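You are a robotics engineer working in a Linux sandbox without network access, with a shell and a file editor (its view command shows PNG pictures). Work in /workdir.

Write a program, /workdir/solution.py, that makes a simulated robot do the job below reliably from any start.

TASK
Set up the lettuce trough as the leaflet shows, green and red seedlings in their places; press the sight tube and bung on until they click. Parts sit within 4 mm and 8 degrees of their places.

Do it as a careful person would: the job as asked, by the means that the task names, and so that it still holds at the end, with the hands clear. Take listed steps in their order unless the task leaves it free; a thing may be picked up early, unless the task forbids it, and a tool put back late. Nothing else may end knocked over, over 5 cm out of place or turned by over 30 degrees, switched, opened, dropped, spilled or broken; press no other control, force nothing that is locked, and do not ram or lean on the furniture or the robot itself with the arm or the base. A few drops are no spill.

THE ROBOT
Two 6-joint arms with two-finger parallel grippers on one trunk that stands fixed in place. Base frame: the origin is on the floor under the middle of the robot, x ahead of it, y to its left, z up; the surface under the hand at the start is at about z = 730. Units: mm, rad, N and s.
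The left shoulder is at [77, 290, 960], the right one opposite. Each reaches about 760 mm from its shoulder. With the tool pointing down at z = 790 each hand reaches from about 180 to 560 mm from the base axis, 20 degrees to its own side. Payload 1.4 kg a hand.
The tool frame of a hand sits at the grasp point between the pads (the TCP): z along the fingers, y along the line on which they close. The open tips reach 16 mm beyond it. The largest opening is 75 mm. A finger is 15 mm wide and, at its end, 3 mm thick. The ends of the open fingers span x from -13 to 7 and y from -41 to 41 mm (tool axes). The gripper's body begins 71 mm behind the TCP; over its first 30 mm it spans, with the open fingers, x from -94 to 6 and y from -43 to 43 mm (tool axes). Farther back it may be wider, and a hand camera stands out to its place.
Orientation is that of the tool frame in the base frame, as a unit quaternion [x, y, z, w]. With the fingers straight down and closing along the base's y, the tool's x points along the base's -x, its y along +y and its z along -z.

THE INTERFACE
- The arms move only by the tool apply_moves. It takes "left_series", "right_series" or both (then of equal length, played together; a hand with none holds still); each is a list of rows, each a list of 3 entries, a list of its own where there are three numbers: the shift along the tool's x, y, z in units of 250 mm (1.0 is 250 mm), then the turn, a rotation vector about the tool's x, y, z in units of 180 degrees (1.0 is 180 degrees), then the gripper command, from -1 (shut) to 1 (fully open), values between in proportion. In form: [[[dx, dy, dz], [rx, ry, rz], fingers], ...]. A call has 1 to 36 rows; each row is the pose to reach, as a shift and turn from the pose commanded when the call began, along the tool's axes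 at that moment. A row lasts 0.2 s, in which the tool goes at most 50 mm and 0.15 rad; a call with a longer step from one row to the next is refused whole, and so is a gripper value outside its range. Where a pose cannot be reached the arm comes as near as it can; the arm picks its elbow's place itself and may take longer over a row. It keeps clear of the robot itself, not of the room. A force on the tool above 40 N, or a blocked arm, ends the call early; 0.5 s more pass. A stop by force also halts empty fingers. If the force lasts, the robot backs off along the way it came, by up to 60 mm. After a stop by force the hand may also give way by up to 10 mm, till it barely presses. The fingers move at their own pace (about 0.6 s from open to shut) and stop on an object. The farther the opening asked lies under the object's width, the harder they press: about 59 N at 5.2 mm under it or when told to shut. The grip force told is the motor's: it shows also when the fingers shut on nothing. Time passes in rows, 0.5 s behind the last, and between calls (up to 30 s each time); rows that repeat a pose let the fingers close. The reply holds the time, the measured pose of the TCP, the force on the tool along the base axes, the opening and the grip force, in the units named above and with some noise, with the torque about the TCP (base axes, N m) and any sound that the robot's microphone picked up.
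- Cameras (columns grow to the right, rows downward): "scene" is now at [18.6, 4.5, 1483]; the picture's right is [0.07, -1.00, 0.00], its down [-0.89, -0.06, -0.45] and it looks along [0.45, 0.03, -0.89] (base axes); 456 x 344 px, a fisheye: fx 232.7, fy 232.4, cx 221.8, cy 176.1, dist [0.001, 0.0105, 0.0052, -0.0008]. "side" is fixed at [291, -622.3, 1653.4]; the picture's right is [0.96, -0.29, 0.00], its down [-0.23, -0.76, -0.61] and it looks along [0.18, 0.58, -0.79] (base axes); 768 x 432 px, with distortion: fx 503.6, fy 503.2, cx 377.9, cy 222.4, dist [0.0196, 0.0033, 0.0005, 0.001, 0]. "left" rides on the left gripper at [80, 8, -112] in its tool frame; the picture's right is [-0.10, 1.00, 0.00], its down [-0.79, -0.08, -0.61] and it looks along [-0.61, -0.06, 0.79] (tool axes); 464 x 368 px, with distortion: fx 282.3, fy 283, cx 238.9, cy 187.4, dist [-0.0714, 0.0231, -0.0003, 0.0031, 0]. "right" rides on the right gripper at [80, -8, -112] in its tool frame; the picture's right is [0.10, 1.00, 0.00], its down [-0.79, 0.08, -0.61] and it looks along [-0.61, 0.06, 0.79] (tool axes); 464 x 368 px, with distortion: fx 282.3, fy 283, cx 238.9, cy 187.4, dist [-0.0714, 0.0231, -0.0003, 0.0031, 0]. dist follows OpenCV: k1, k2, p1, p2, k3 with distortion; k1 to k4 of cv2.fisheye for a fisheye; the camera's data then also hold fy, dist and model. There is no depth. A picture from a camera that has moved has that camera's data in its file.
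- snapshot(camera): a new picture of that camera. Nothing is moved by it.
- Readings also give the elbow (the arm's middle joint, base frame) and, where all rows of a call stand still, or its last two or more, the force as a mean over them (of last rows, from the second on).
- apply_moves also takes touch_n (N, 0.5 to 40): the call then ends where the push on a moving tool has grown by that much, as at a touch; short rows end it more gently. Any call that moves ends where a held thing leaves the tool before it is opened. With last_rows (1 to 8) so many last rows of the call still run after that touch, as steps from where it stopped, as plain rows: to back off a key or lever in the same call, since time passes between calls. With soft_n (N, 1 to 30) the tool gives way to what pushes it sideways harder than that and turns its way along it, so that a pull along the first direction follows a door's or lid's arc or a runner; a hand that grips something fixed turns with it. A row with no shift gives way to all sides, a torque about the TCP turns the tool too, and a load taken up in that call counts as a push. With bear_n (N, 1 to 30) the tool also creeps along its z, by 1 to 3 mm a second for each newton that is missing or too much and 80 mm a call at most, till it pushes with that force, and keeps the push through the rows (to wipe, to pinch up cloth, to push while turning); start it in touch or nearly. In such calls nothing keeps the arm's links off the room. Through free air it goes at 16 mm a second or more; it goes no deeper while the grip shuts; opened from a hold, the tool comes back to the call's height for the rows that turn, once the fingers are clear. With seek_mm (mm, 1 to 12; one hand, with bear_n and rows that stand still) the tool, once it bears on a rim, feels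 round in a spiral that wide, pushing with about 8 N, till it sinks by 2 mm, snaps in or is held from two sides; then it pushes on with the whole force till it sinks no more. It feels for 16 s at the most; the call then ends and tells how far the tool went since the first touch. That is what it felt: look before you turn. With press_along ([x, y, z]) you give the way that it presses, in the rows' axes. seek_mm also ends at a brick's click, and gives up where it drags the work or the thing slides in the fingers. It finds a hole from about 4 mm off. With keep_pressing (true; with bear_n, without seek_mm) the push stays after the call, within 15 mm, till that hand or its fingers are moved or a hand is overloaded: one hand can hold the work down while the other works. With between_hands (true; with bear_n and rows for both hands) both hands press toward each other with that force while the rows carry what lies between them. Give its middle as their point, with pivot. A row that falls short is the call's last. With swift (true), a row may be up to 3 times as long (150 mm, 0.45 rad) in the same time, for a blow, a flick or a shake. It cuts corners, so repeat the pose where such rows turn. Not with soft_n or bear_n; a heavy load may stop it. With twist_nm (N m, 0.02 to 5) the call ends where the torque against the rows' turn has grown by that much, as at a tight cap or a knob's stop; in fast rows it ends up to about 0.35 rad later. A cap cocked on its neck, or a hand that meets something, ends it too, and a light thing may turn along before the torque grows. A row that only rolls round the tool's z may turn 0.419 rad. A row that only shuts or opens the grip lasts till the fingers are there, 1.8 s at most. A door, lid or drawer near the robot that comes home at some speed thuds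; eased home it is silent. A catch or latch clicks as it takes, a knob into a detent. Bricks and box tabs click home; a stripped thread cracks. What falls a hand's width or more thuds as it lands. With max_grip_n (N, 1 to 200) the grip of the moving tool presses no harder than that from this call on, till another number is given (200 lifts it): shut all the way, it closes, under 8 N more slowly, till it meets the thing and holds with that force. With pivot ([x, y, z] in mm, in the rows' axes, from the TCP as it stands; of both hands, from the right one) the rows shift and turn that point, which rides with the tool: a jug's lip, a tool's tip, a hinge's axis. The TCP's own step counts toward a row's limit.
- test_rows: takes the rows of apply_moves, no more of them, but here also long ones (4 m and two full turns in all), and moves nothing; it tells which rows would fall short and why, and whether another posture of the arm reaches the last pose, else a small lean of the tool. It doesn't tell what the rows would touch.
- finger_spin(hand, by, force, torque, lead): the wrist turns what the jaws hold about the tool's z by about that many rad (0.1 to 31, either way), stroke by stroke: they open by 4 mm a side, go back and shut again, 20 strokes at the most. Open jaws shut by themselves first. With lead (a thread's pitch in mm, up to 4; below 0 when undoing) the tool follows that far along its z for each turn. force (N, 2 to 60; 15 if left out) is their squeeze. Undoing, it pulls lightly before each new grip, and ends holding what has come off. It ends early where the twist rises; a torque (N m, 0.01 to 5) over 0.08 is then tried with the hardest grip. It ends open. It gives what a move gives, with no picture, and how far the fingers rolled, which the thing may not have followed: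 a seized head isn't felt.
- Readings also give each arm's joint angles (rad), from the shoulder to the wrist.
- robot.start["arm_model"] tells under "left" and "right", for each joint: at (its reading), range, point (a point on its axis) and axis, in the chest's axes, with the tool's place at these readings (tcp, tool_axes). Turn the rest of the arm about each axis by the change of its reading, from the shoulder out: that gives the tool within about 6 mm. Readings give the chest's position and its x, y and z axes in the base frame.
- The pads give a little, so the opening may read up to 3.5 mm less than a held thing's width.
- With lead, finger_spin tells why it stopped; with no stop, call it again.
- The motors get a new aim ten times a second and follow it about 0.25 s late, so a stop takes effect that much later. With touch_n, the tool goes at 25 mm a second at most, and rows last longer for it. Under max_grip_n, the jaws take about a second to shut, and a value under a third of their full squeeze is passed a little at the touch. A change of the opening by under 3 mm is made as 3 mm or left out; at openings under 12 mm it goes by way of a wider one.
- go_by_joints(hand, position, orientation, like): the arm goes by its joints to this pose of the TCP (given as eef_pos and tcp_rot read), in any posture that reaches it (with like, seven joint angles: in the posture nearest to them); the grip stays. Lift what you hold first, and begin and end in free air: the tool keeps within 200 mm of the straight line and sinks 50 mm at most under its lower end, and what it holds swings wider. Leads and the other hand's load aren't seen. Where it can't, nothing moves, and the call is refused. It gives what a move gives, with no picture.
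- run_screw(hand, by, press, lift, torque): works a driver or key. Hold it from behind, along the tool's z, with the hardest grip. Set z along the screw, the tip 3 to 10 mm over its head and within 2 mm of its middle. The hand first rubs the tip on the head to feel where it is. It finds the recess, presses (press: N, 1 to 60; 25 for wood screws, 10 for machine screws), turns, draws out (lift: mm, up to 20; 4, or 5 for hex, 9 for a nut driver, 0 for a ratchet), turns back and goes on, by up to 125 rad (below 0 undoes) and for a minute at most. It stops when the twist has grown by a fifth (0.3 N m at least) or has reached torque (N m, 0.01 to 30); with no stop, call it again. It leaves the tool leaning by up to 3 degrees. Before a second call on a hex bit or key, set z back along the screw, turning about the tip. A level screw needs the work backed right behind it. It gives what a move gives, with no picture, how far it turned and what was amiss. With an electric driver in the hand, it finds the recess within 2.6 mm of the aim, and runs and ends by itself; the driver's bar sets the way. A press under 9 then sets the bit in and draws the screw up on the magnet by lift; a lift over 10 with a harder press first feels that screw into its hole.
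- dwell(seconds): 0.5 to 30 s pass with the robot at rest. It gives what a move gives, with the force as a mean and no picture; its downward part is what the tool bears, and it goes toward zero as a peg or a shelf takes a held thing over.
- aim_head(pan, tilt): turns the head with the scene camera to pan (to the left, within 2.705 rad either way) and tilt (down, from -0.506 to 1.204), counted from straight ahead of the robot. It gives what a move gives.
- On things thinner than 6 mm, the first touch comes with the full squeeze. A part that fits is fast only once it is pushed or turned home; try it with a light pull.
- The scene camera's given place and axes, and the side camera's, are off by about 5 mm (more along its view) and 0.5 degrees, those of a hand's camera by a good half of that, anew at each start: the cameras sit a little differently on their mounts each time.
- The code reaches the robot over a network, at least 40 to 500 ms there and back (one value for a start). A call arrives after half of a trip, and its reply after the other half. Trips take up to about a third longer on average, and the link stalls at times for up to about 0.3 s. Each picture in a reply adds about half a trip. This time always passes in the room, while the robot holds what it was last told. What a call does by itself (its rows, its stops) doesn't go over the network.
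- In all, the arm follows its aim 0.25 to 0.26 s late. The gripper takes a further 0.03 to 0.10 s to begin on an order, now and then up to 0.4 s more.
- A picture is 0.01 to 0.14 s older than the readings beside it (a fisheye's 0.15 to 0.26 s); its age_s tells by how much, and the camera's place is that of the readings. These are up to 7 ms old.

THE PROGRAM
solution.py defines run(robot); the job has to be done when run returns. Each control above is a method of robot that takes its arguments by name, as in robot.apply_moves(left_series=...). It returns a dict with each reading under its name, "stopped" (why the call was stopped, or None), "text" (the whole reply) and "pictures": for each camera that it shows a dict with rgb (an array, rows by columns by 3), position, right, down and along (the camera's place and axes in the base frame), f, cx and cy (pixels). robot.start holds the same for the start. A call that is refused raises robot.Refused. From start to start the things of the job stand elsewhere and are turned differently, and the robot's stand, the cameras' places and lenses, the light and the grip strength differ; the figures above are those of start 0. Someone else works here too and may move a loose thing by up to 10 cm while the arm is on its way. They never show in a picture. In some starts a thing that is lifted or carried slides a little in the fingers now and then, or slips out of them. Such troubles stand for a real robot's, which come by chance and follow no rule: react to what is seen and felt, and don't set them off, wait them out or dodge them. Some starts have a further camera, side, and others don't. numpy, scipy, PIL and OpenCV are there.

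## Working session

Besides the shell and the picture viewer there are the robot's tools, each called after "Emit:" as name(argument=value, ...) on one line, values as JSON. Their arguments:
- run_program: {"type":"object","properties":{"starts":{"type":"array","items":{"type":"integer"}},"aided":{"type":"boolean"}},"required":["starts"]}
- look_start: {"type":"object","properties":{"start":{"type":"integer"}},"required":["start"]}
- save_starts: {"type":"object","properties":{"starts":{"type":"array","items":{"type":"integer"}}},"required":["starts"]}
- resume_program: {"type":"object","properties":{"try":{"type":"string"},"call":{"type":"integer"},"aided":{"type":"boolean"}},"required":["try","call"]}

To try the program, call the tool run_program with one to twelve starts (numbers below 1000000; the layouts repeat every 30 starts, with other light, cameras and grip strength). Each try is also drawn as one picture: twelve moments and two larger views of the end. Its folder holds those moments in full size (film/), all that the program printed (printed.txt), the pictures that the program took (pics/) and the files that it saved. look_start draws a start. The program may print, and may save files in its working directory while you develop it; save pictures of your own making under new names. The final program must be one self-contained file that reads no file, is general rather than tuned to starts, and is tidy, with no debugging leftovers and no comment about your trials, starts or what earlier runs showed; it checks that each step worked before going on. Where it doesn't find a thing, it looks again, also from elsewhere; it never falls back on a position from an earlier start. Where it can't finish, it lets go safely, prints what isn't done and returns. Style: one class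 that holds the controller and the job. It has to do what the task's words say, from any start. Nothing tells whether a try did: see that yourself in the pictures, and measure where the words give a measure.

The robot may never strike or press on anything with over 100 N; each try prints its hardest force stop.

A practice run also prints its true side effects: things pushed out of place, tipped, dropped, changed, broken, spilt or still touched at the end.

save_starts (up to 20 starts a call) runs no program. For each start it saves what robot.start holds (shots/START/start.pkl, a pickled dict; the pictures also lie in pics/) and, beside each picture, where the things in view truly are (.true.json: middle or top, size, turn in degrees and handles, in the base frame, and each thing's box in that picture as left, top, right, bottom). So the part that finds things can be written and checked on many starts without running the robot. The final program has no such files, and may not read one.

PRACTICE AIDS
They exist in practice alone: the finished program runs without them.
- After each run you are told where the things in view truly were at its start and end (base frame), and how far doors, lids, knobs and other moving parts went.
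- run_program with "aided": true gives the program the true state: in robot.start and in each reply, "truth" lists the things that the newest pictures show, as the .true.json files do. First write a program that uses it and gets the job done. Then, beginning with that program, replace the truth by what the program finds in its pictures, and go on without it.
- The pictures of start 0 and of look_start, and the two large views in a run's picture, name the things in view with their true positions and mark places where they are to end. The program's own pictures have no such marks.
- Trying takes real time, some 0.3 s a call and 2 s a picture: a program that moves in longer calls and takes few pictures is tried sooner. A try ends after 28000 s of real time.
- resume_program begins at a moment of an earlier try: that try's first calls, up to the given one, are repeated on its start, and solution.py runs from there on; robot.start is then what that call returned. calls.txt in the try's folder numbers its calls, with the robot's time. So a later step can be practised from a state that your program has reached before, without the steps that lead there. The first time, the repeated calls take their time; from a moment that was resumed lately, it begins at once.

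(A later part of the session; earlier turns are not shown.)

```bash
cd /workdir/dev; ls; wc -l src/*.py; cat ed.py build.py; cat /workdir/solution.py
```

```text
__pycache__
armfit.py
ba.py
ba1.pkl
build.py
cam.py
col.py
ed.py
fing.py
fing2.py
kin.py
mont.py
ov.py
replay.py
rig.py
sol.py
src
stiff.py
t_hand.py
t_head.py
t_res.py
t_survey.py
vis0.py
wrap.py
   59 src/00_head.py
  299 src/10_geom.py
  108 src/20_filter.py
  223 src/30_vision.py
  101 src/35_look.py
  159 src/40_move.py
  158 src/50_job.py
 1107 total
import glob
def sub(a,b,count=1):
    fs=[f for f in glob.glob('/workdir/dev/src/*.py') if a in open(f).read()]
    assert len(fs)==1,(len(fs),a[:80])
    s=open(fs[0]).read();assert count is None or s.count(a)==count,(s.count(a),a[:80])
    open(fs[0],'w').write(s.replace(a,b))
def method(name,text):
    """replace a whole method (or add after the marker)"""
    import re
    for f in glob.glob('/workdir/dev/src/*.py'):
        s=open(f).read();m=re.search(r'^    def %s\(.*?(?=^    def |^    # ----|^def |\Z)'%name,s,re.S|re.M)
        if m: open(f,'w').write(s[:m.start()]+(text.strip('\n')+'\n\n' if text else '')+s[m.end():]);return
    raise KeyError(name)
def build():
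    src=''.join(open(f).read() for f in sorted(glob.glob('/workdir/dev/src/*.py')))
    open('/workdir/dev/sol.py','w').write(src);compile(src,'sol','exec')
import glob
src=''.join(open(f).read() for f in sorted(glob.glob('/workdir/dev/src/*.py')))
open('/workdir/dev/sol.py','w').write(src)
import sys
sys.path.insert(0,'/workdir/dev')
from wrap import *
def script(j):
    j.shapes=kit_shapes()
    for t in j.things: t.form=j.shapes[t.kind]
    j.right.opening=75;j.travel(j.right,j.viewpoint(j.right,carry(j.place(j.trough),[20,-110,70]),280,.6,.7));j.look(j.right.camera)
    seat=j.place(j.trough)@pose([0,0,RIM_HEIGHT-PLATE_BOTTOM])
    if j.fetch(j.left,j.lid,seat,[j.right.camera]):
        mark(j,'lidheld')
        j.travel(j.left,j.hand_for(j.left,raised(seat,50)))
        j.look(j.right.camera);j.look(j.left.camera);j.look(j.head);mark(j,'lidover')
        j.settle(j.left,j.hand_for(j.left,raised(seat,36)));j.look(j.right.camera);j.misfit(j.lid,seat);mark(j,'lidover2')
def run(robot): launch(robot,script,'/workdir/runs/010_start8/float.pkl')
```

```bash
cd /workdir/dev; cat src/00_head.py src/10_geom.py src/20_filter.py
```

```text
"""Sets up the lettuce trough: float, lid, net cups, seedlings, bung and sight tube.

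One Kalman filter holds the places of all things together with the errors of both arms and of the
cameras. Every picture corrects it by matching the outlines of the parts. Units: mm, rad, N.
"""
from types import SimpleNamespace as Record

import cv2
import numpy as np
from scipy.spatial import ConvexHull
from scipy.spatial.transform import Rotation

# The robot. Lists run over the six joints that turn, from the shoulder to the wrist.
TABLE_HEIGHT = 730.0
JOINTS = [0, 1, 3, 4, 5, 6]
STIFFNESS = np.array([80.0, 80.0, 80.0, 10.0, 10.0, 10.0]) * 1000   # N mm per rad
FRICTION = np.array([6.0, 19.0, 13.0, 13.0, 9.0, 9.0]) / 1000       # first guess of a moving joint's lag
RUN_UP = np.array([8.0, 16.0, 14.0, 16.0, 12.0, 12.0]) / 1000       # shortest stroke that ends cleanly
MID_POSTURE = np.array([0.0, 0.8, 1.3, 0.5, 1.57, 0.0])
STRAIGHTEST_ELBOW = 0.55
WIDEST = 75.0
FINGERTIP = np.array([6.0, 0.0, 15.0])
# Cuts through a finger: z, x of its far edge and its thickness. Its near edge is at x = 7.
FINGER = np.array([[15, -3.5, 2.8], [5, -13, 4.5], [-13, -25, 7.3], [-38, -42, 18], [-54, -44, 25], [-64, -44, 25]])
# The fingers' outlines as the right hand's camera sees them, y counted from the pad.
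FINGER_OUTLINES = {
    1: [[7.4, 24.3, -63.5], [6.2, 25.5, -54.6], [6.8, 7.4, -12.9], [6.6, 2.8, 14.1], [6.2, 0.2, 14.5],
        [-3.4, 0, 14], [-12.9, 0, 5], [-28.2, 0, -17.1], [-42.3, 0, -38.5]],
    -1: [[-38.1, 0, -36], [-27.7, 0, -17.4], [-13.9, 0, 5.2], [-3.5, 0, 14.8], [6.4, 0, 14.4],
         [6.4, -2.6, 14.2], [7.1, -7.1, -13.5], [7, -22.2, -49.6], [7, -22.9, -54.4], [5.9, -23.7, -71]]}

# The kit. The frame of a part lies in the middle of its foot; trough and lid have the fittings at -y.
RIM_HEIGHT, FLOOR_HEIGHT, RING_HEIGHT = 65.0, 4.0, 14.5
PLATE_BOTTOM, PLATE_TOP, SPIGOT_TOP = 6.0, 10.0, 17.0
CUP_SHOULDER, CUP_FLOOR, CUP_TOP = 33.0, 2.0, 44.0
BUNG_SHOULDER = 7.5
CUP_HOLES = [(x, y) for x in (44.0, -44.0) for y in (108.0, 30.0, -48.0)]
FILL_HOLE, SPIGOT = (-30.0, -118.0), (30.0, -118.0)
PLANTING = ["red", "green", "red", "green", "red", "green"]   # the leaflet's view from above, as CUP_HOLES
# How many there are; their height and radius; where the fingertips go, the width there and the grip.
PARTS = {
    "float": Record(count=1, height=88, radius=13, bite=62, width=6, grip=40, weight=0.1, hover=45),
    "lid": Record(count=1, height=33, radius=82, bite=14, width=70, grip=200, weight=1.5, hover=62),
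    "cup": Record(count=6, height=44, radius=25, bite=28, width=50, grip=10, weight=0.1, hover=35),
    "seedling": Record(count=6, height=77, radius=16, bite=32, width=32, grip=6, weight=0.1, hover=58),
    "bung": Record(count=1, height=20, radius=18, bite=8, width=36, grip=200, weight=0.1, hover=35),
    "tube": Record(count=1, height=45, radius=13, bite=22, width=25, grip=30, weight=0.1, hover=40)}

# Colours as (brightness, red - green, blue - green) of log values, relative to the mat.
WHITE, BLACK, SOIL = (0.35, 0.16, -0.05), (-1.2, 0.09, 0.02), (-1.15, 0.38, -0.31)
ORANGE, BLUE, SCARLET = (-0.15, 0.58, -0.9), (-0.18, -0.28, 0.5), (-0.64, 1.0, -0.08)
SLATE = (-0.55, 0.02, 0.12)
LEAVES = {"red": (-1.2, 0.7, -0.08), "green": (-0.9, -0.22, -0.8)}
# Mixes of red, green and blue in which a part stands out from what lies behind it.
LIGHTER, DARKER = (0.34, 0.33, 0.33), (-0.34, -0.33, -0.33)
REDDER, BLUER, YELLOWER = (1.0, -0.5, -0.5), (-0.7, -0.3, 1.0), (0.7, 0.0, -0.7)
BROWNER, GREYER, COOLER = (0.2, -0.5, -0.7), (-0.5, -0.7, 0.2), (-1.5, 0.6, 0.9)


def rot(vector):
    return cv2.Rodrigues(np.asarray(vector, float))[0]


def rotvec(matrix):
    return Rotation.from_matrix(matrix).as_rotvec()


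def pose(position=(0, 0, 0), axes=np.eye(3)):
    place = np.eye(4)
    place[:3, :3], place[:3, 3] = axes, position
    return place


def nudge(step):
    return pose(step[:3], rot(step[3:]))


def inverse(place):
    return pose(-place[:3, :3].T @ place[:3, 3], place[:3, :3].T)


def carry(place, points):
    return np.asarray(points) @ place[:3, :3].T + place[:3, 3]


def raised(place, height):
    return pose([0, 0, height]) @ place


def between(start, end, share):
    turn = rotvec(start[:3, :3].T @ end[:3, :3])
    return pose(start[:3, 3] + share * (end[:3, 3] - start[:3, 3]), start[:3, :3] @ rot(share * turn))


def apart(start, end):
    """Distance and angle between two poses."""
    return np.linalg.norm(end[:3, 3] - start[:3, 3]), np.linalg.norm(rotvec(start[:3, :3].T @ end[:3, :3]))


def lean(place):
    return np.arccos(np.clip(place[2, 2], -1, 1))


def heading(place):
    return np.arctan2(-place[0, 1], place[1, 1])


def hand_axes(yaw, tilt):
    """Tool axes with a level closing line and the fingers leaning ahead by tilt."""
    return rot([0, 0, yaw]) @ rot([0, -tilt, 0]) @ np.diag([-1.0, 1.0, -1.0])


def twists(place):
    """Turns a small step in a frame's own axes into a motion (v, w) that moves a point X by v + w x X."""
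    axes = place[:3, :3]
    return np.block([[axes, np.cross(place[:3, 3], axes.T).T], [np.zeros((3, 3)), axes]])


def unit(vectors):
    return vectors / (np.linalg.norm(vectors, axis=-1, keepdims=True) + 1e-12)


def forward(arm, joints):
    """The tool's pose at these joint angles, with a point on each joint's axis and that axis."""
    link, points, axes = np.eye(4), [], []
    for point, axis, angle in zip(arm.points, arm.axes, joints - arm.at):
        points.append(carry(link, point))
        axes.append(link[:3, :3] @ axis)
        turn = rot(axis * angle)
        link = link @ pose(point - turn @ point, turn)
    return link @ arm.home, np.array(points), np.array(axes)


def backward(arm, goal, joints):
    """Joint angles near the given ones that put the tool at goal, and by how far they miss it."""
    for _ in range(30):
        tool, points, axes = forward(arm, joints)
        error = np.r_[goal[:3, 3] - tool[:3, 3], 200 * rotvec(goal[:3, :3] @ tool[:3, :3].T)]
        if np.abs(error).max() < 0.02:
            break
        slope = np.c_[np.cross(axes, tool[:3, 3] - points), 200 * axes].T
        step = np.linalg.solve(slope.T @ slope + 20 * np.eye(6), slope.T @ error)
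        joints = np.clip(joints + step * min(1, 0.3 / np.abs(step).max()), arm.lowest, arm.highest)
    return joints, np.linalg.norm(error)


def weight_torques(arm, joints):
    """Rough torque of the arm's own weight on each joint, in N m."""
    tool, points, axes = forward(arm, joints)
    middles = np.vstack([points[0], (points[1:4] + points[2:5]) / 2, points[5], points[5] + 50 * tool[:3, 2]])
    weights = np.outer([0, 1.5, 1.0, 0.45, 0.4, 0.6], [0, 0, -9.81e-3])
    return np.array([axes[j] @ np.cross(middles[j:] - points[j], weights[j:]).sum(0) for j in range(6)])


def circle(radius, z, centre=(0, 0), corners=24):
    angles = np.arange(corners) * 2 * np.pi / corners
    radius *= 1 + (np.pi / corners) ** 2 / 3
    return np.c_[centre[0] + radius * np.cos(angles), centre[1] + radius * np.sin(angles), np.full(corners, z)]


def lathe(*profile, centre=(0, 0), corners=24):
    return np.vstack([circle(radius, z, centre, corners) for radius, z in profile])


def lattice(xs, ys, zs):
    return np.array([[x, y, z] for x in xs for y in ys for z in zs], float)


def rectangle(x, y, z):
    return np.array([[x, y, z], [x, -y, z], [-x, -y, z], [-x, y, z]], float)


def solid(points, cue=None, colour=None, hollow=False):
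    """A convex piece. With a cue its outline is looked for; a hollow one neither hides nor blocks."""
    hull = ConvexHull(points)
    faces, corner = np.nonzero(hull.neighbors > np.arange(len(hull.simplices))[:, None])
    centre = points.mean(0)
    return Record(points=points, cue=cue, colour=colour, hollow=hollow, centre=centre, faces=hull.equations,
                  radius=np.linalg.norm(points - centre, axis=1).max(),
                  planes=np.unique(hull.equations.round(3), axis=0),
                  sides=np.c_[faces, hull.neighbors[faces, corner]],
                  starts=points[hull.simplices[faces, (corner + 1) % 3]],
                  ends=points[hull.simplices[faces, (corner + 2) % 3]])


def rim(points, cue, wall=0.0, wall_weight=0.3):
    """A level edge that runs with the material on its right, above a wall of that height."""
    return Record(starts=points, ends=np.roll(points, -1, 0), cue=cue, wall=wall, wall_weight=wall_weight)


def shape(solids=(), rims=(), lines=(), slack=0.25):
    """Slack is how far the real outline may lie from this one."""
    return Record(solids=solids, rims=rims, lines=lines, slack=slack)


def kit_shapes():
    plate = PLATE_TOP - PLATE_BOTTOM
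    holes = [circle(22.3, PLATE_TOP, hole) for hole in CUP_HOLES] + [circle(14, PLATE_TOP, FILL_HOLE)]
    tub = np.vstack([lathe((8, 0), (8, RIM_HEIGHT), centre=corner, corners=12) for corner in rectangle(72, 142, 0)])
    walls = [lattice((k * 77, k * 80), (-146, 146), (0, RIM_HEIGHT)) for k in (-1, 1)]
    walls += [lattice((-76, 76), (k * 147, k * 150), (0, RIM_HEIGHT)) for k in (-1, 1)]
    return {
        "mat": shape(rims=[rim(rectangle(169.5, 429, 0), COOLER, 2, 0.3)], slack=1.0),
        "trough": shape([solid(tub, GREYER, SLATE, hollow=True), *map(solid, walls),
                         solid(lathe((18, FLOOR_HEIGHT), (18, RING_HEIGHT), centre=SPIGOT), LIGHTER, hollow=True)],
                        [rim(circle(14, RING_HEIGHT, SPIGOT), LIGHTER, 0, 0)], slack=0.35),
        "lid": shape([solid(lattice((-82, 82), (-152, 152), (PLATE_BOTTOM, PLATE_TOP))),
                      solid(lattice((-5, 5), (-35, 35), (PLATE_TOP, 33))),
                      solid(lathe((9, PLATE_TOP), (9, SPIGOT_TOP), centre=SPIGOT, corners=12))],
                     [rim(edge, LIGHTER, plate) for edge in holes + [rectangle(82, 152, PLATE_TOP)]]
                     + [rim(circle(5.6, SPIGOT_TOP, SPIGOT), LIGHTER, 0, 0.5)]),
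        "float": shape([solid(lathe((11.9, 0), (12.9, 1), (12.9, 29), (10.9, 31)), LIGHTER, WHITE),
                        solid(lathe((2.9, 31), (2.9, 83.5), (0.8, 87.5), corners=12), REDDER, SCARLET)]),
        "cup": shape([solid(lathe((25.1, CUP_SHOULDER), (25.1, CUP_TOP - 1), (24.1, CUP_TOP)), DARKER, BLACK),
                      solid(lathe((16.8, 0), (21, CUP_SHOULDER)), DARKER, BLACK)]),
        "seedling": shape([solid(lathe((13.3, 0), (16, 40), (15.7, 47.5)), BROWNER, SOIL),
                           solid(lathe((5, 49), (15, 58), (15, 68), (5, 77), corners=8))], slack=0.4),
        "bung": shape([solid(lathe((18.1, BUNG_SHOULDER), (18.1, 18), (16.1, 20)), YELLOWER, ORANGE),
                       solid(lathe((13, 0), (13, BUNG_SHOULDER)))]),
        "tube": shape([solid(lathe((12, 40), (12, 43), (10.2, 45)), BLUER, BLUE),
                       solid(lathe((12.2, 0), (12.2, 5)), BLUER), solid(lathe((11.4, 5), (11.4, 40)))]),
    }


def finger_points(sign):
    return np.array([[x, sign * y, z] for z, far, thick in FINGER for x in (7, far) for y in (0, thick)])


def hand_cloud(opening):
    """Balls (x, y, z, radius) over a hand's surface; the fingertips, which work close to things, count less."""
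    balls = []
    for z in (15, 5, -5, -15, -27, -40, -54):
        far, thick = (np.interp(-z, -FINGER[:, 0], FINGER[:, k]) for k in (1, 2))
        sides = [sign * (opening / 2 + y) for sign in (1, -1) for y in (0, thick)]
        balls += [[*point, -6 if z > 0 else 0] for point in lattice(np.linspace(7, far, 3), sides, [z])]
    balls += [[*point, 0] for point in lattice((7, -25, -60, -94), np.linspace(-62, 62, 9), (-64, -82, -100))]
    balls += [[-44, 0, z, 40] for z in (-120, -160, -200)] + [[x, 0, -119, 9] for x in range(0, 80, 12)]
    return np.array(balls + [[86, y, -120, 17] for y in (-7, 7)], float)


def outline(form, eye, gap):
    """Points on a shape's outline as seen from eye, about gap (rad) apart, or None if it shows none."""
    pieces = [(line[:-1], line[1:], DARKER, 1.0, -1) for line in form.lines]
    for index, piece in enumerate(form.solids):
        if piece.cue is not None:
            front = piece.faces @ np.r_[eye, 1] > 0
            border = front[piece.sides[:, 0]] != front[piece.sides[:, 1]]
            starts, ends = piece.starts[border], piece.ends[border]
            flip = (np.cross(starts - eye, ends - eye) @ (piece.centre - eye) < 0)[:, None]
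            pieces.append((np.where(flip, ends, starts), np.where(flip, starts, ends), piece.cue, 1.0, index))
    for edge in form.rims:
        if eye[2] > edge.starts[0, 2] + 5:
            outward = unit(np.cross([0, 0, 1], edge.ends - edge.starts))
            walled = (outward * unit(eye - edge.starts)).sum(1) > 0.1
            # Close by, the foot of the wall shows as an edge of its own; from afar it blurs with the top.
            close = edge.wall > 0.8 * gap * np.linalg.norm(eye - edge.starts.mean(0))
            drop = [0, 0, edge.wall if close else edge.wall / 2]
            pieces.append((edge.starts[~walled], edge.ends[~walled], edge.cue, 1.0, -1))
            pieces.append((edge.starts[walled] - drop, edge.ends[walled] - drop, edge.cue, edge.wall_weight, -1))
    columns = []
    for starts, ends, cue, weight, index in pieces:
        if len(starts) and weight:
            lengths = np.linalg.norm(unit(starts - eye) - unit(ends - eye), axis=1) + 1e-9
            count = max(4, int(lengths.sum() / gap))
            along = np.interp((np.arange(count) + 0.5) / count * lengths.sum(), np.r_[0, lengths.cumsum()],
                              np.arange(len(lengths) + 1))
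            k = along.astype(int)
            columns.append((starts[k] + (along - k)[:, None] * (ends - starts)[k], unit(ends - starts)[k],
                            np.tile(cue, (count, 1)), np.full(count, weight), np.full(count, index)))
    if not columns:
        return None
    return Record(**dict(zip(("points", "tangents", "cues", "weights", "pieces"), map(np.concatenate, zip(*columns)))))


def subset(edges, keep):
    return Record(**{name: column[keep] for name, column in vars(edges).items()})


def crossed(piece, eye, points, grow, beyond):
    """Which rays from the eye enter a solid, grown by a margin, before they are that far beyond their point."""
    lengths = np.linalg.norm(points - eye, axis=1)
    rays = (points - eye) / lengths[:, None]
    offset = piece.centre - eye
    hit = offset @ offset - (rays @ offset) ** 2 < (piece.radius + grow) ** 2
    if hit.any():
        slopes = rays[hit] @ piece.planes[:, :3].T
        steps = (grow - piece.planes @ np.r_[eye, 1]) / np.where(slopes == 0, 1e-12, slopes)
        enter, leave = np.where(slopes < 0, steps, 0).max(1), np.where(slopes >= 0, steps, 1e9).min(1)
        hit[hit] = (enter < leave) & (enter < lengths[hit] + beyond)
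    return hit


def project(picture, points):
    """Pixels of points given in the camera's axes."""
    depth = np.maximum(points[..., 2], 1.0)
    x, y, d = points[..., 0] / depth, points[..., 1] / depth, picture["dist"]
    r2 = x * x + y * y
    if picture["model"] == "fisheye":
        radius = np.sqrt(r2) + 1e-12
        angle = np.arctan(radius)
        scale = angle * np.polyval([*d[::-1], 1], angle ** 2) / radius
        u, v = x * scale, y * scale
    else:
        scale = 1 + r2 * (d[0] + r2 * (d[1] + r2 * d[4]))
        u = x * scale + 2 * d[2] * x * y + d[3] * (r2 + 2 * x * x)
        v = y * scale + d[2] * (r2 + 2 * y * y) + 2 * d[3] * x * y
    return np.stack([picture["f"] * u + picture["cx"], picture["fy"] * v + picture["cy"]], -1)


def framed(picture, points, border=4):
    pixels = project(picture, points)
    size = np.array(picture["rgb"].shape[1::-1])
    inside = ((pixels > border) & (pixels < size - 1 - border)).all(-1)
    return inside & (points[..., 2] > 25) & (np.hypot(points[..., 0], points[..., 1]) < 1.5 * points[..., 2])


def given_pose(picture):
    axes = np.array([picture["right"], picture["down"], picture["along"]]).T
    return pose(picture["position"], Rotation.from_matrix(axes).as_matrix())


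def sample(image, pixels):
    grid = np.atleast_2d(pixels[..., 0]).astype(np.float32), np.atleast_2d(pixels[..., 1]).astype(np.float32)
    return cv2.remap(image, *grid, cv2.INTER_LINEAR, borderMode=cv2.BORDER_REPLICATE).reshape(*pixels.shape[:-1], -1)


def tone(logs):
    return np.stack([logs.mean(-1), logs[..., 0] - logs[..., 1], logs[..., 2] - logs[..., 1]], -1)


def likeness(tones, colour):
    spread = np.array([0.3, 0.12, 0.15]) + 0.3 * np.abs(colour)
    return np.exp(-0.5 * (((tones - colour) / spread) ** 2).sum(-1))


def contrast(view, pixels, normals, cues, half=1.5):
    """How well the picture shows an edge at these pixels, from -0.3 to 1."""
    step = sample(view.logs, pixels - half * normals) - sample(view.logs, pixels + half * normals)
    return np.clip((step * cues).sum(-1) / 0.25, -0.3, 1)


def find_edges(view, pixels, normals, cues, reach):
    """The offset of the best edge along each normal, within its reach, and that edge's strength."""
    steps = np.arange(-reach.max() - 1.5, reach.max() + 1.6, 0.5)
    line = pixels[:, None] + steps[:, None] * normals[:, None]
    across = (normals[:, ::-1] * [-1, 1])[:, None]
    profile = sum(sample(view.image, line + k * across) for k in (-1, 0, 1)) / 3
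    value = (profile * cues[:, None]).sum(2)
    slope = (value[:, :-4] - value[:, 4:] + value[:, 1:-3] - value[:, 3:-1]) / 2
    strength, steps = slope / (profile.mean(2)[:, 2:-2] + 20), steps[2:-2]
    score = (np.minimum(strength, 0.25) + 0.3 * strength) * np.exp(-0.5 * (steps / reach[:, None]) ** 2)
    peak = (slope[:, 1:-1] >= slope[:, :-2]) & (slope[:, 1:-1] > slope[:, 2:]) & (abs(steps[1:-1]) <= reach[:, None])
    best, rows = np.where(peak, score[:, 1:-1], -1).argmax(1) + 1, np.arange(len(pixels))
    before, top, after = (slope[rows, best + k] for k in (-1, 0, 1))
    offset = steps[best] + 0.5 * np.clip(0.5 * (before - after) / np.minimum(before - 2 * top + after, -1e-6), -1, 1)
    return offset, np.where(peak[rows, best - 1], strength[rows, best], 0)


class TroughJob:
    """Estimates where everything is, moves the arms and does the job."""

    def __init__(self, robot):
        self.robot = robot
        self.reading = robot.start
        self.state, self.spread = np.zeros(0), np.zeros((0, 0))
        self.shapes = kit_shapes()
        self.table = self.new_body(None, pose([0, 0, TABLE_HEIGHT]), [0, 0, 12, 0, 0, 0])
        self.head = self.new_body(None, np.eye(4), [6, 6, 8, 0.016, 0.012, 0.012], name="scene", mat_tone=None)
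        self.left, self.right = self.new_arm("left", 1), self.new_arm("right", -1)
        self.things = [self.new_thing(kind) for kind in ("trough", "mat")]
        self.things += [self.new_thing(kind) for kind, part in PARTS.items() for _ in range(part.count)]
        self.trough, self.mat, self.lid = (self.all_of(kind)[0] for kind in ("trough", "mat", "lid"))

    # ---- The filter: unknowns, and the frames that depend on them

    def allot(self, sigmas):
        slots = np.arange(len(sigmas)) + len(self.state)
        self.state = np.r_[self.state, np.zeros(len(sigmas))]
        self.spread = np.pad(self.spread, (0, len(sigmas)))
        self.spread[slots, slots] = np.square(sigmas)
        return slots

    def new_body(self, parent, base, sigmas, **more):
        """A frame that lies near base in its parent's frame."""
        return Record(key=object(), parent=parent, base=base, slots=self.allot(sigmas), side=None, **more)

    def new_thing(self, kind):
        return self.new_body(self.table, np.eye(4), [0] * 6, kind=kind, form=self.shapes[kind], lost=True)

    def all_of(self, kind):
        return [thing for thing in self.things if thing.kind == kind]

    def new_arm(self, side, sign):
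        start, model = self.robot.start, self.robot.start["arm_model"][side]
        chest = pose(start["chest position"], Rotation.from_matrix(np.transpose(start["chest axes"])).as_matrix())
        limits, at = np.array(model["range"])[JOINTS], np.array(model["at"])[JOINTS]
        home = chest @ pose(model["tcp"], Rotation.from_matrix(np.transpose(model["tool_axes"])).as_matrix())
        arm = Record(
            side=side, sign=sign, at=at, lowest=limits[:, 0], highest=limits[:, 1], home=home,
            points=carry(chest, np.array(model["point"])[JOINTS]),
            axes=unit(np.array(model["axis"])[JOINTS] @ chest[:3, :3].T),
            joints=at, joints_seen=at, way=np.zeros(6), command=home, opening=WIDEST, held=None,
            width=start[side + "_gripper_width"], lag=np.array([-FRICTION, FRICTION]),
            # Per joint: zero, scale, give under weight, backlash, and what changes with every move.
            joint_errors=np.array([self.allot(np.broadcast_to(sigmas, 6)) for sigmas in (
                0.035, 0.015, [0.003, 0.003, 0.005, 0.01, 0.01, 0.01], 0.003, 0.002)]),
            foot_errors=self.allot([6, 6, 6, 0.01, 0.01, 0.01]), tool_errors=self.allot([2, 2, 2, 0.01, 0.01, 0.01]))
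        arm.camera = self.new_body(arm, inverse(home) @ given_pose(start["pictures"][side]),
                                   [2.5, 2.5, 3.5, 0.004, 0.004, 0.004], name=side, mat_tone=None)
        arm.fingers = [self.new_body(arm, np.eye(4), [0] * 6, kind="finger", sign=k, form=shape(
            [solid(finger_points(k))], lines=[(np.array(FINGER_OUTLINES[-k * sign]) * [1, -sign, 1])[::sign]]))
            for k in (1, -1)]
        arm.palm = self.new_body(arm, np.eye(4), [0] * 6, kind="palm",
                                 form=shape([solid(lattice((-94, 7), (-62, 62), (-130, -63)))]))
        return arm

    def joint_terms(self, arm, joints, way):
        """What each joint error is multiplied by."""
        return np.array([np.ones(6), joints - MID_POSTURE, weight_torques(arm, joints), way, np.ones(6)])

    def foot(self, arm):
        return pose(arm.points[0]) @ nudge(self.state[arm.foot_errors]) @ pose(-arm.points[0])

    def frame(self, body):
        """The true pose of a body or a hand, and the motion that each unknown gives it."""
        motions = np.zeros((6, len(self.state)))
        if body is None:
            return np.eye(4), motions
        if body.side:
            terms = self.joint_terms(body, body.joints, body.way)
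            tool, points, axes = forward(body, body.joints + (terms * self.state[body.joint_errors]).sum(0))
            place = self.foot(body) @ tool @ nudge(self.state[body.tool_errors])
            motions[:, body.joint_errors] = np.c_[np.cross(points, axes), axes].T[:, None] * terms
            motions[:, body.foot_errors] = twists(pose(body.points[0]))
            motions[:, body.tool_errors] = twists(place)
            return place, motions
        place, motions = self.frame(body.parent)
        place = place @ body.base @ nudge(self.state[body.slots])
        motions[:, body.slots] = twists(place)
        return place, motions

    def place(self, body):
        return self.frame(body)[0]

    def loosen(self, body, sigmas, pivot=np.eye(4)):
        """Adds doubt about a body's place, along and about the axes of a pivot given in its own frame."""
        modes = twists(pivot) * sigmas
        self.spread[np.ix_(body.slots, body.slots)] += modes @ modes.T

    def assume(self, body, parent, place, sigmas, pivot=np.eye(4)):
        """Forgets where a body was and takes it to be near this place, riding on parent."""
        body.parent, body.base = parent, inverse(self.place(parent)) @ place
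        self.state[body.slots] = 0
        self.spread[body.slots] = self.spread[:, body.slots] = 0
        self.loosen(body, sigmas, pivot)

    def let_drift(self, arm):
        """The part of an arm's error that no term explains changes as the arm moves."""
        kept = np.exp(-np.linalg.norm(arm.joints - arm.joints_seen) / 0.3)
        slots, arm.joints_seen = arm.joint_errors[-1], arm.joints
        self.state[slots] *= kept
        self.spread[slots] *= kept
        self.spread[:, slots] *= kept
        self.spread[slots, slots] += (1 - kept ** 2) * np.square([0.002, 0.003, 0.003, 0.004, 0.004, 0.004]) + 0.0007 ** 2
        self.spread[arm.tool_errors, arm.tool_errors] += np.square([0.2, 0.2, 0.2, 0.0003, 0.0003, 0.0003])
```

```bash
cd /workdir/dev; cat src/30_vision.py src/35_look.py
```

```text
    # ---- Seeing

    def take(self, camera):
        picture = self.robot.snapshot(camera=camera.name)["pictures"][camera.name]
        if camera.parent:
            arm = camera.parent
            arm.joints = backward(arm, given_pose(picture) @ inverse(camera.base), arm.joints)[0]
        else:
            camera.base = given_pose(picture)
        for arm in (self.left, self.right):
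            self.let_drift(arm)
            for finger in arm.fingers:
                finger.base = pose([0, finger.sign * arm.width / 2, 0])
        image = picture["rgb"].astype(np.float32)
        return Record(camera=camera, picture=picture, image=image, logs=np.log(cv2.GaussianBlur(image, (0, 0), 0.6) + 8))

    def screens(self, view):
        """All that can hide something: bodies with their inverse poses, and balls that cover the arms."""
        bodies, balls = [thing for thing in self.things if not thing.lost], []
        for arm in (self.left, self.right):
            bodies += [*arm.fingers, arm.palm]
            if arm is not view.camera.parent:
                tool, joints = self.place(arm), forward(arm, arm.joints)[1]
                chain = np.vstack([joints[1:], carry(tool, [-44, 0, -90])])
                balls += [[*point, 62] for a, b in zip(chain, chain[1:]) for point in np.linspace(a, b, 6)]
                balls += [[*carry(tool, [x, 0, -120]), 26] for x in (10, 35, 60, 88)]
        return [(body, inverse(self.place(body))) for body in bodies], np.array(balls)

    def in_sight(self, view, points, screens, spared=()):
        camera = self.place(view.camera)
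        eye, (bodies, balls) = camera[:3, 3], screens
        seen = framed(view.picture, carry(inverse(camera), points))
        rays, offsets = unit(points - eye), balls[:, :3] - eye
        along = rays @ offsets.T
        seen &= ~(((offsets ** 2).sum(1) - along ** 2 < balls[:, 3] ** 2) & (along > 0)
                  & (along < np.linalg.norm(points - eye, axis=1)[:, None])).any(1)
        for body, into in bodies:
            if body not in spared and seen.any():
                origin, targets = carry(into, eye), carry(into, points[seen])
                covered = np.zeros(len(targets), bool)
                for piece in body.form.solids:
                    if not piece.hollow:
                        grow = 1 + np.linalg.norm(piece.centre - origin) / view.picture["f"]
                        covered |= crossed(piece, origin, targets, grow, -1 - grow)
                seen[seen] = ~covered
        return seen

    def own_edges(self, view, form, place, gap):
        """The outline of a shape, without what its own pieces hide or back."""
        eye = carry(inverse(place), self.place(view.camera)[:3, 3])
        edges = outline(form, eye, gap / view.picture["f"])
        if edges is None or form.lines:
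            return edges
        keep = np.ones(len(edges.points), bool)
        for index, piece in enumerate(form.solids):
            if not piece.hollow:
                others = edges.pieces != index
                backs = piece.cue is not None or not form.rims
                keep[others] &= ~crossed(piece, eye, edges.points[others], -0.3, 100 if backs else -9)
        return subset(edges, keep)

    def visible_edges(self, view, bodies):
        screens, found = self.screens(view), []
        for body in bodies:
            place = self.place(body)
            edges = self.own_edges(view, body.form, place, 2.5 if view.camera is self.head else 4.5)
            if edges is not None:
                spared = [*body.parent.fingers, body.parent.palm] if body.kind == "finger" else [body]
                edges = subset(edges, self.in_sight(view, carry(place, edges.points), screens, spared))
            if edges is not None and len(edges.points) >= 4:
                found.append((body, edges))
        return found

    def draw(self, view, place, edges):
        """Where edge points fall in the picture, and the outward normals there."""
        into = inverse(self.place(view.camera)) @ place
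        pixels = project(view.picture, carry(into, edges.points))
        along = unit(project(view.picture, carry(into, edges.points + 0.1 * edges.tangents)) - pixels)
        return pixels, along[:, ::-1] * [1, -1]

    def linearise(self, view, found):
        """For each body: its edges' pixels and normals, how they move with it, and how it moves with the unknowns."""
        camera, camera_motions = self.frame(view.camera)
        into, parts = inverse(camera), []
        for body, edges in found:
            place, motions = self.frame(body)
            points = carry(place, edges.points)
            centre, local = points.mean(0), carry(into, points)
            pixels = project(view.picture, local)
            along = unit(project(view.picture, local + 0.1 * edges.tangents @ (into @ place)[:3, :3].T) - pixels)
            shifts = np.stack([project(view.picture, local + 0.01 * axis) - pixels for axis in camera[:3, :3]], -1) * 100
            slopes = np.concatenate([shifts, np.cross((points - centre)[:, None], shifts)], -1)
            parts.append(Record(body=body, edges=edges, pixels=pixels, normals=along[:, ::-1] * [1, -1], slopes=slopes,
                                motions=twists(pose(-centre)) @ (motions - camera_motions)))
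        return parts

    def rough_guesses(self, view, found):
        """Searches the three ways in which the picture is least certain; gives the best few states."""
        parts = self.linearise(view, found)
        values, vectors = np.linalg.eigh(self.spread)
        root = vectors * np.sqrt(np.maximum(values, 0))
        columns = [np.concatenate(column) for column in zip(*[
            (part.pixels, part.normals, part.edges.cues, part.edges.weights, part.slopes @ (part.motions @ root))
            for part in parts])]
        pixels, normals, cues, weights, flow = (column[::1 + len(column) // 250] for column in columns)
        _, sizes, ways = np.linalg.svd(flow.reshape(-1, len(root)) / np.sqrt(len(pixels)), full_matrices=False)
        if sizes[0] < 1.5:
            return [self.state.copy()]
        stride = max(1.5, np.cbrt(np.prod(6 * sizes[:3]) / 12000))
        grid = lattice(*[np.arange(-int(3 * size / stride), int(3 * size / stride) + 1) * stride / size for size in sizes[:3]])
        flow = flow @ ways[:3].T
        scores = np.concatenate([
            contrast(view, pixels + np.einsum("nij,hj->hni", flow, block), normals, cues, max(2, stride)) @ weights
            for block in np.array_split(grid, 1 + len(grid) // 2000)]) / weights.sum() - 0.008 * (grid ** 2).sum(1)
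        guesses = []
        while len(guesses) < 3 and scores.max() > -1:
            best = grid[scores.argmax()]
            scores[np.linalg.norm((grid - best) * sizes[:3], axis=1) < 2.5 * stride] = -1
            guesses.append(self.state + root @ (best @ ways[:3]))
        return guesses

    def refine(self, view, bodies, prior):
        """Iterated Kalman update from the present state; gives the new spread and each body's part in it."""
        spread, parts = self.spread, []
        for number, limit in enumerate((7, 5, 3, 2, 2)):
            if number in (0, 2):
                found = self.visible_edges(view, bodies)
            parts = self.linearise(view, found)
            if not parts:
                break
            motions = np.vstack([part.motions for part in parts])
            reach_out = self.spread @ motions.T
            doubt = motions @ reach_out
            moved = (motions @ (self.state - prior)).reshape(-1, 6)
            for k, part in enumerate(parts):
                part.rows = np.einsum("ni,nij->nj", part.normals, part.slopes)
                sigma = np.sqrt(abs(((part.rows @ doubt[6 * k:6 * k + 6, 6 * k:6 * k + 6]) * part.rows).sum(1)))
                part.reach = np.clip(1.5 + 3 * sigma, 2, limit)
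                part.misses, strength = find_edges(view, part.pixels, part.normals, part.edges.cues, part.reach)
                part.trust = np.clip(strength / 0.1, 0, 1) * (strength > 0.03)
                part.wanted = part.misses + part.rows @ moved[k]
            for sharpness in (1.0, 0.5, 0.35, 0.3):
                knowledge, pull = np.zeros_like(doubt), np.zeros(len(doubt))
                for k, part in enumerate(parts):
                    weights = part.trust * part.edges.weights / (1 + (part.misses / part.reach / sharpness) ** 2) ** 2
                    weights = weights / (0.25 * part.reach) ** 2
                    # The true outline may be shifted a little, and blur makes it look wider or narrower.
                    rows = np.c_[part.rows, np.ones(len(weights))]
                    square, slack = rows.T @ (rows * weights[:, None]), part.body.form.slack
                    easing = np.linalg.inv(np.eye(7) + square * np.square([slack] * 3 + [0.002] * 3 + [0.3]))
                    knowledge[6 * k:6 * k + 6, 6 * k:6 * k + 6] = (easing @ square)[:6, :6]
                    pull[6 * k:6 * k + 6] = (easing @ rows.T @ (weights * part.wanted))[:6]
                gain = reach_out @ np.linalg.inv(np.eye(len(doubt)) + knowledge @ doubt)
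                self.state = prior + gain @ pull
                for part in parts:
                    part.misses = part.wanted - part.rows @ (part.motions @ (self.state - prior))
            spread = self.spread - gain @ knowledge @ reach_out.T
        for part in parts:
            part.matched = (part.trust > 0) & (abs(part.misses) < 1.3)
            part.match = np.average(part.matched, weights=part.edges.weights)
        return (spread + spread.T) / 2, parts

    def align(self, view, bodies):
        """Corrects the filter by the outlines of these bodies, and gives each one's part in that."""
        found, prior, best = self.visible_edges(view, bodies), self.state.copy(), None
        if not found:
            return []
        for guess in self.rough_guesses(view, found):
            self.state = guess
            spread, parts = self.refine(view, bodies, prior)
            match = np.concatenate([part.matched for part in parts] + [[0]]).mean()
            if best is None or match > best[0] + 0.03:
                best = match, self.state, spread, parts
            if match > 0.7:
                break
        _, self.state, self.spread, parts = best
        return parts

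    def tones(self, view, points):
        """The colours at these points, relative to the mat's."""
        pixels = project(view.picture, carry(inverse(self.place(view.camera)), points))
        return tone(sample(view.logs, pixels)) - view.camera.mat_tone

    def learn_light(self, view):
        if self.mat.lost or self.trough.lost:
            return
        points = carry(self.place(self.mat), lattice(np.linspace(-155, 155, 14), np.linspace(-415, 415, 34), [0]))
        points = points[(abs(carry(inverse(self.place(self.trough)), points)[:, :2]) > [85, 155]).any(1)]
        points = points[self.in_sight(view, points, self.screens(view))]
        if len(points) >= (4 if view.camera.mat_tone is None else 25):
            view.camera.mat_tone = np.zeros(3)
            view.camera.mat_tone = np.median(self.tones(view, points), axis=0)

    def colour_match(self, view, form, edges, place, shifts=np.zeros((1, 3))):
        """For each shift and edge point, how well the colour inside that point fits; nan where it has none."""
        fits = np.full((len(shifts), len(edges.points)), np.nan)
        for index, piece in enumerate(form.solids):
            mine = edges.pieces == index
            if piece.colour is not None and mine.any() and view.camera.mat_tone is not None:
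                inner = carry(place, edges.points[mine] + 0.5 * (piece.centre - edges.points[mine]))
                fits[:, mine] = likeness(self.tones(view, inner + shifts[:, None]), piece.colour)
        return fits

    def sweep(self, view, kind, starts, half, stride):
        """Slides a shape's outline over the square about each start; gives (score, place), the best first."""
        form, screens, results = self.shapes[kind], self.screens(view), []
        steps = np.arange(-half, half + 0.1, stride)
        shifts, into = lattice(steps, steps, [0]), inverse(self.place(view.camera))
        for place in starts:
            edges = self.own_edges(view, form, place, 2.0 if not form.rims else 8.0)
            seen = np.zeros(1) if edges is None else self.in_sight(view, carry(place, edges.points), screens)
            if seen.mean() < 0.35 or form.solids and not seen[edges.pieces == 0].any() and not form.rims:
                continue
            edges = subset(edges, seen)
            pixels = project(view.picture, carry(into, carry(place, edges.points) + shifts[:, None]))
            scores = contrast(view, pixels, self.draw(view, place, edges)[1], edges.cues) @ edges.weights
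            scores *= seen.mean() ** 0.25 / edges.weights.sum()
            fits = self.colour_match(view, form, edges, place, shifts)
            if not np.isnan(fits).all():
                scores *= np.sqrt(np.nanmean(fits, axis=1))
            results.append((scores.max(), pose(shifts[scores.argmax()]) @ place))
        return sorted(results, key=lambda result: -result[0])

    def refit(self, view, thing, to_beat=0.45):
        """Looks for a thing near where it should be. Keeps the result, and gives its part, only if it fits well."""
        saved = self.state.copy(), self.spread.copy()
        if thing.parent.side:
            self.loosen(thing, [3, 0.5, 3, 0.02, 0.15, 0.03], inverse(thing.base))
        elif thing.parent is self.table:
            self.loosen(thing, [6, 6, 0, 0, 0, 0.03])
        else:
            self.loosen(thing, [3, 3, 3, 0.02, 0.02, 0.02])
        parts = self.align(view, [thing])
        if parts and len(parts[0].matched) >= 8 and parts[0].match >= to_beat + 0.15:
            return parts[0]
        self.state, self.spread = saved
        return None

    def look(self, camera):
        """Takes a picture and corrects all estimates; a thing that it shows to be gone is marked as lost."""
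        view, arm = self.take(camera), camera.parent
        bodies = [thing for thing in self.things if not thing.lost]
        if arm and arm.width > 70:
            bodies += arm.fingers
        saved = self.state.copy(), self.spread.copy()
        view.parts = self.align(view, bodies)
        self.learn_light(view)
        doubtful = [part for part in view.parts
                    if part.body.kind not in ("mat", "finger") and len(part.matched) >= 10 and part.match < 0.55]
        if doubtful:
            self.state, self.spread = saved
            view.parts = self.align(view, [body for body in bodies if all(body is not part.body for part in doubtful)])
        for part in doubtful:
            thing = part.body
            better = self.refit(view, thing, max(part.match, 0.45))
            view.parts.append(better or part)
            if not better:
                fits = np.nan_to_num(self.colour_match(view, thing.form, part.edges, self.place(thing))[0])
                thing.lost = np.mean(part.matched | (fits > 0.4)) < (0.3 if thing.form.rims else 0.5)
        for part in view.parts:
            if part.body.kind == "seedling" and part.match > 0.7:
                self.read_leaves(view, part.body)
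        return view

    def shown(self, view, thing):
        """Whether the picture shows the thing where it is thought to be."""
        return any(part.body is thing and part.matched.sum() >= 6 and part.match >= 0.5 for part in view.parts)

    def read_leaves(self, view, seedling):
        points = carry(self.place(seedling), lattice((-5, 0, 5), (-5, 0, 5), (56, 61, 66)))
        points = points[self.in_sight(view, points, self.screens(view), [seedling])]
        if len(points) >= 12 and view.camera.mat_tone is not None:
            tones = self.tones(view, points)
            for colour, leaf in LEAVES.items():
                seedling.votes[colour] += likeness(tones, leaf).mean()

    def is_free(self, kind, place):
        """Whether a part could stand here, given where the others are."""
        for thing in self.things:
            if not thing.lost and thing is not self.mat:
                x, y, z = carry(inverse(self.place(thing)), place[:3, 3])
                if thing.form.rims:
                    gap = np.hypot(max(abs(x) - 80, 0), max(abs(y) - 150, 0))
                else:
                    gap = np.hypot(x, y) - PARTS[thing.kind].radius
                if abs(z) < 30 and gap < PARTS[kind].radius - 4:
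                    return False
        return True

    def spot(self, view):
        """Searches a picture for everything that is lost."""
        for thing in (self.mat, self.trough, self.lid):
            if thing.lost and view.camera is self.head:
                z = self.place(self.table)[2, 3]
                starts = [pose(point, rot([0, 0, angle])) for point in lattice((330, 450, 570, 690), (-120, 0, 120), [z])
                          for angle in np.radians(np.arange(-30, 31, 3))]
                for score, place in self.sweep(view, thing.kind, starts, 60, 5)[:3]:
                    if thing.lost and score > 0.45:
                        self.adopt(view, thing, place)
        if self.mat.lost or self.trough.lost:
            return
        self.learn_light(view)
        cells = lattice(range(320, 780, 40), range(-560, 580, 40), [self.place(self.table)[2, 3]])
        cells = cells[framed(view.picture, carry(inverse(self.place(view.camera)), cells + [0, 0, 20]), -10)]
        for kind in ("seedling", "cup", "bung", "float", "tube"):
            missing = [thing for thing in self.all_of(kind) if thing.lost]
            for score, place in self.sweep(view, kind, map(pose, cells), 21, 2) if missing else []:
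                if missing and score > 0.5 and self.is_free(kind, place):
                    missing.sort(key=lambda thing: apart(self.place(thing), place)[0])
                    if self.adopt(view, missing[0], place):
                        missing.pop(0)

    def adopt(self, view, thing, place):
        """Takes a lost thing to stand at this place if its outline bears that out."""
        before = thing.parent, self.place(thing)
        self.assume(thing, self.table, raised(place, self.place(self.table)[2, 3] - place[2, 3]), [0] * 6)
        thing.lost, thing.votes = False, dict.fromkeys(LEAVES, 0.0)
        if not self.refit(view, thing, 0.55):
            self.assume(thing, *before, [0] * 6)
            thing.lost = True
        elif thing.kind == "seedling":
            self.read_leaves(view, thing)
        return not thing.lost
```

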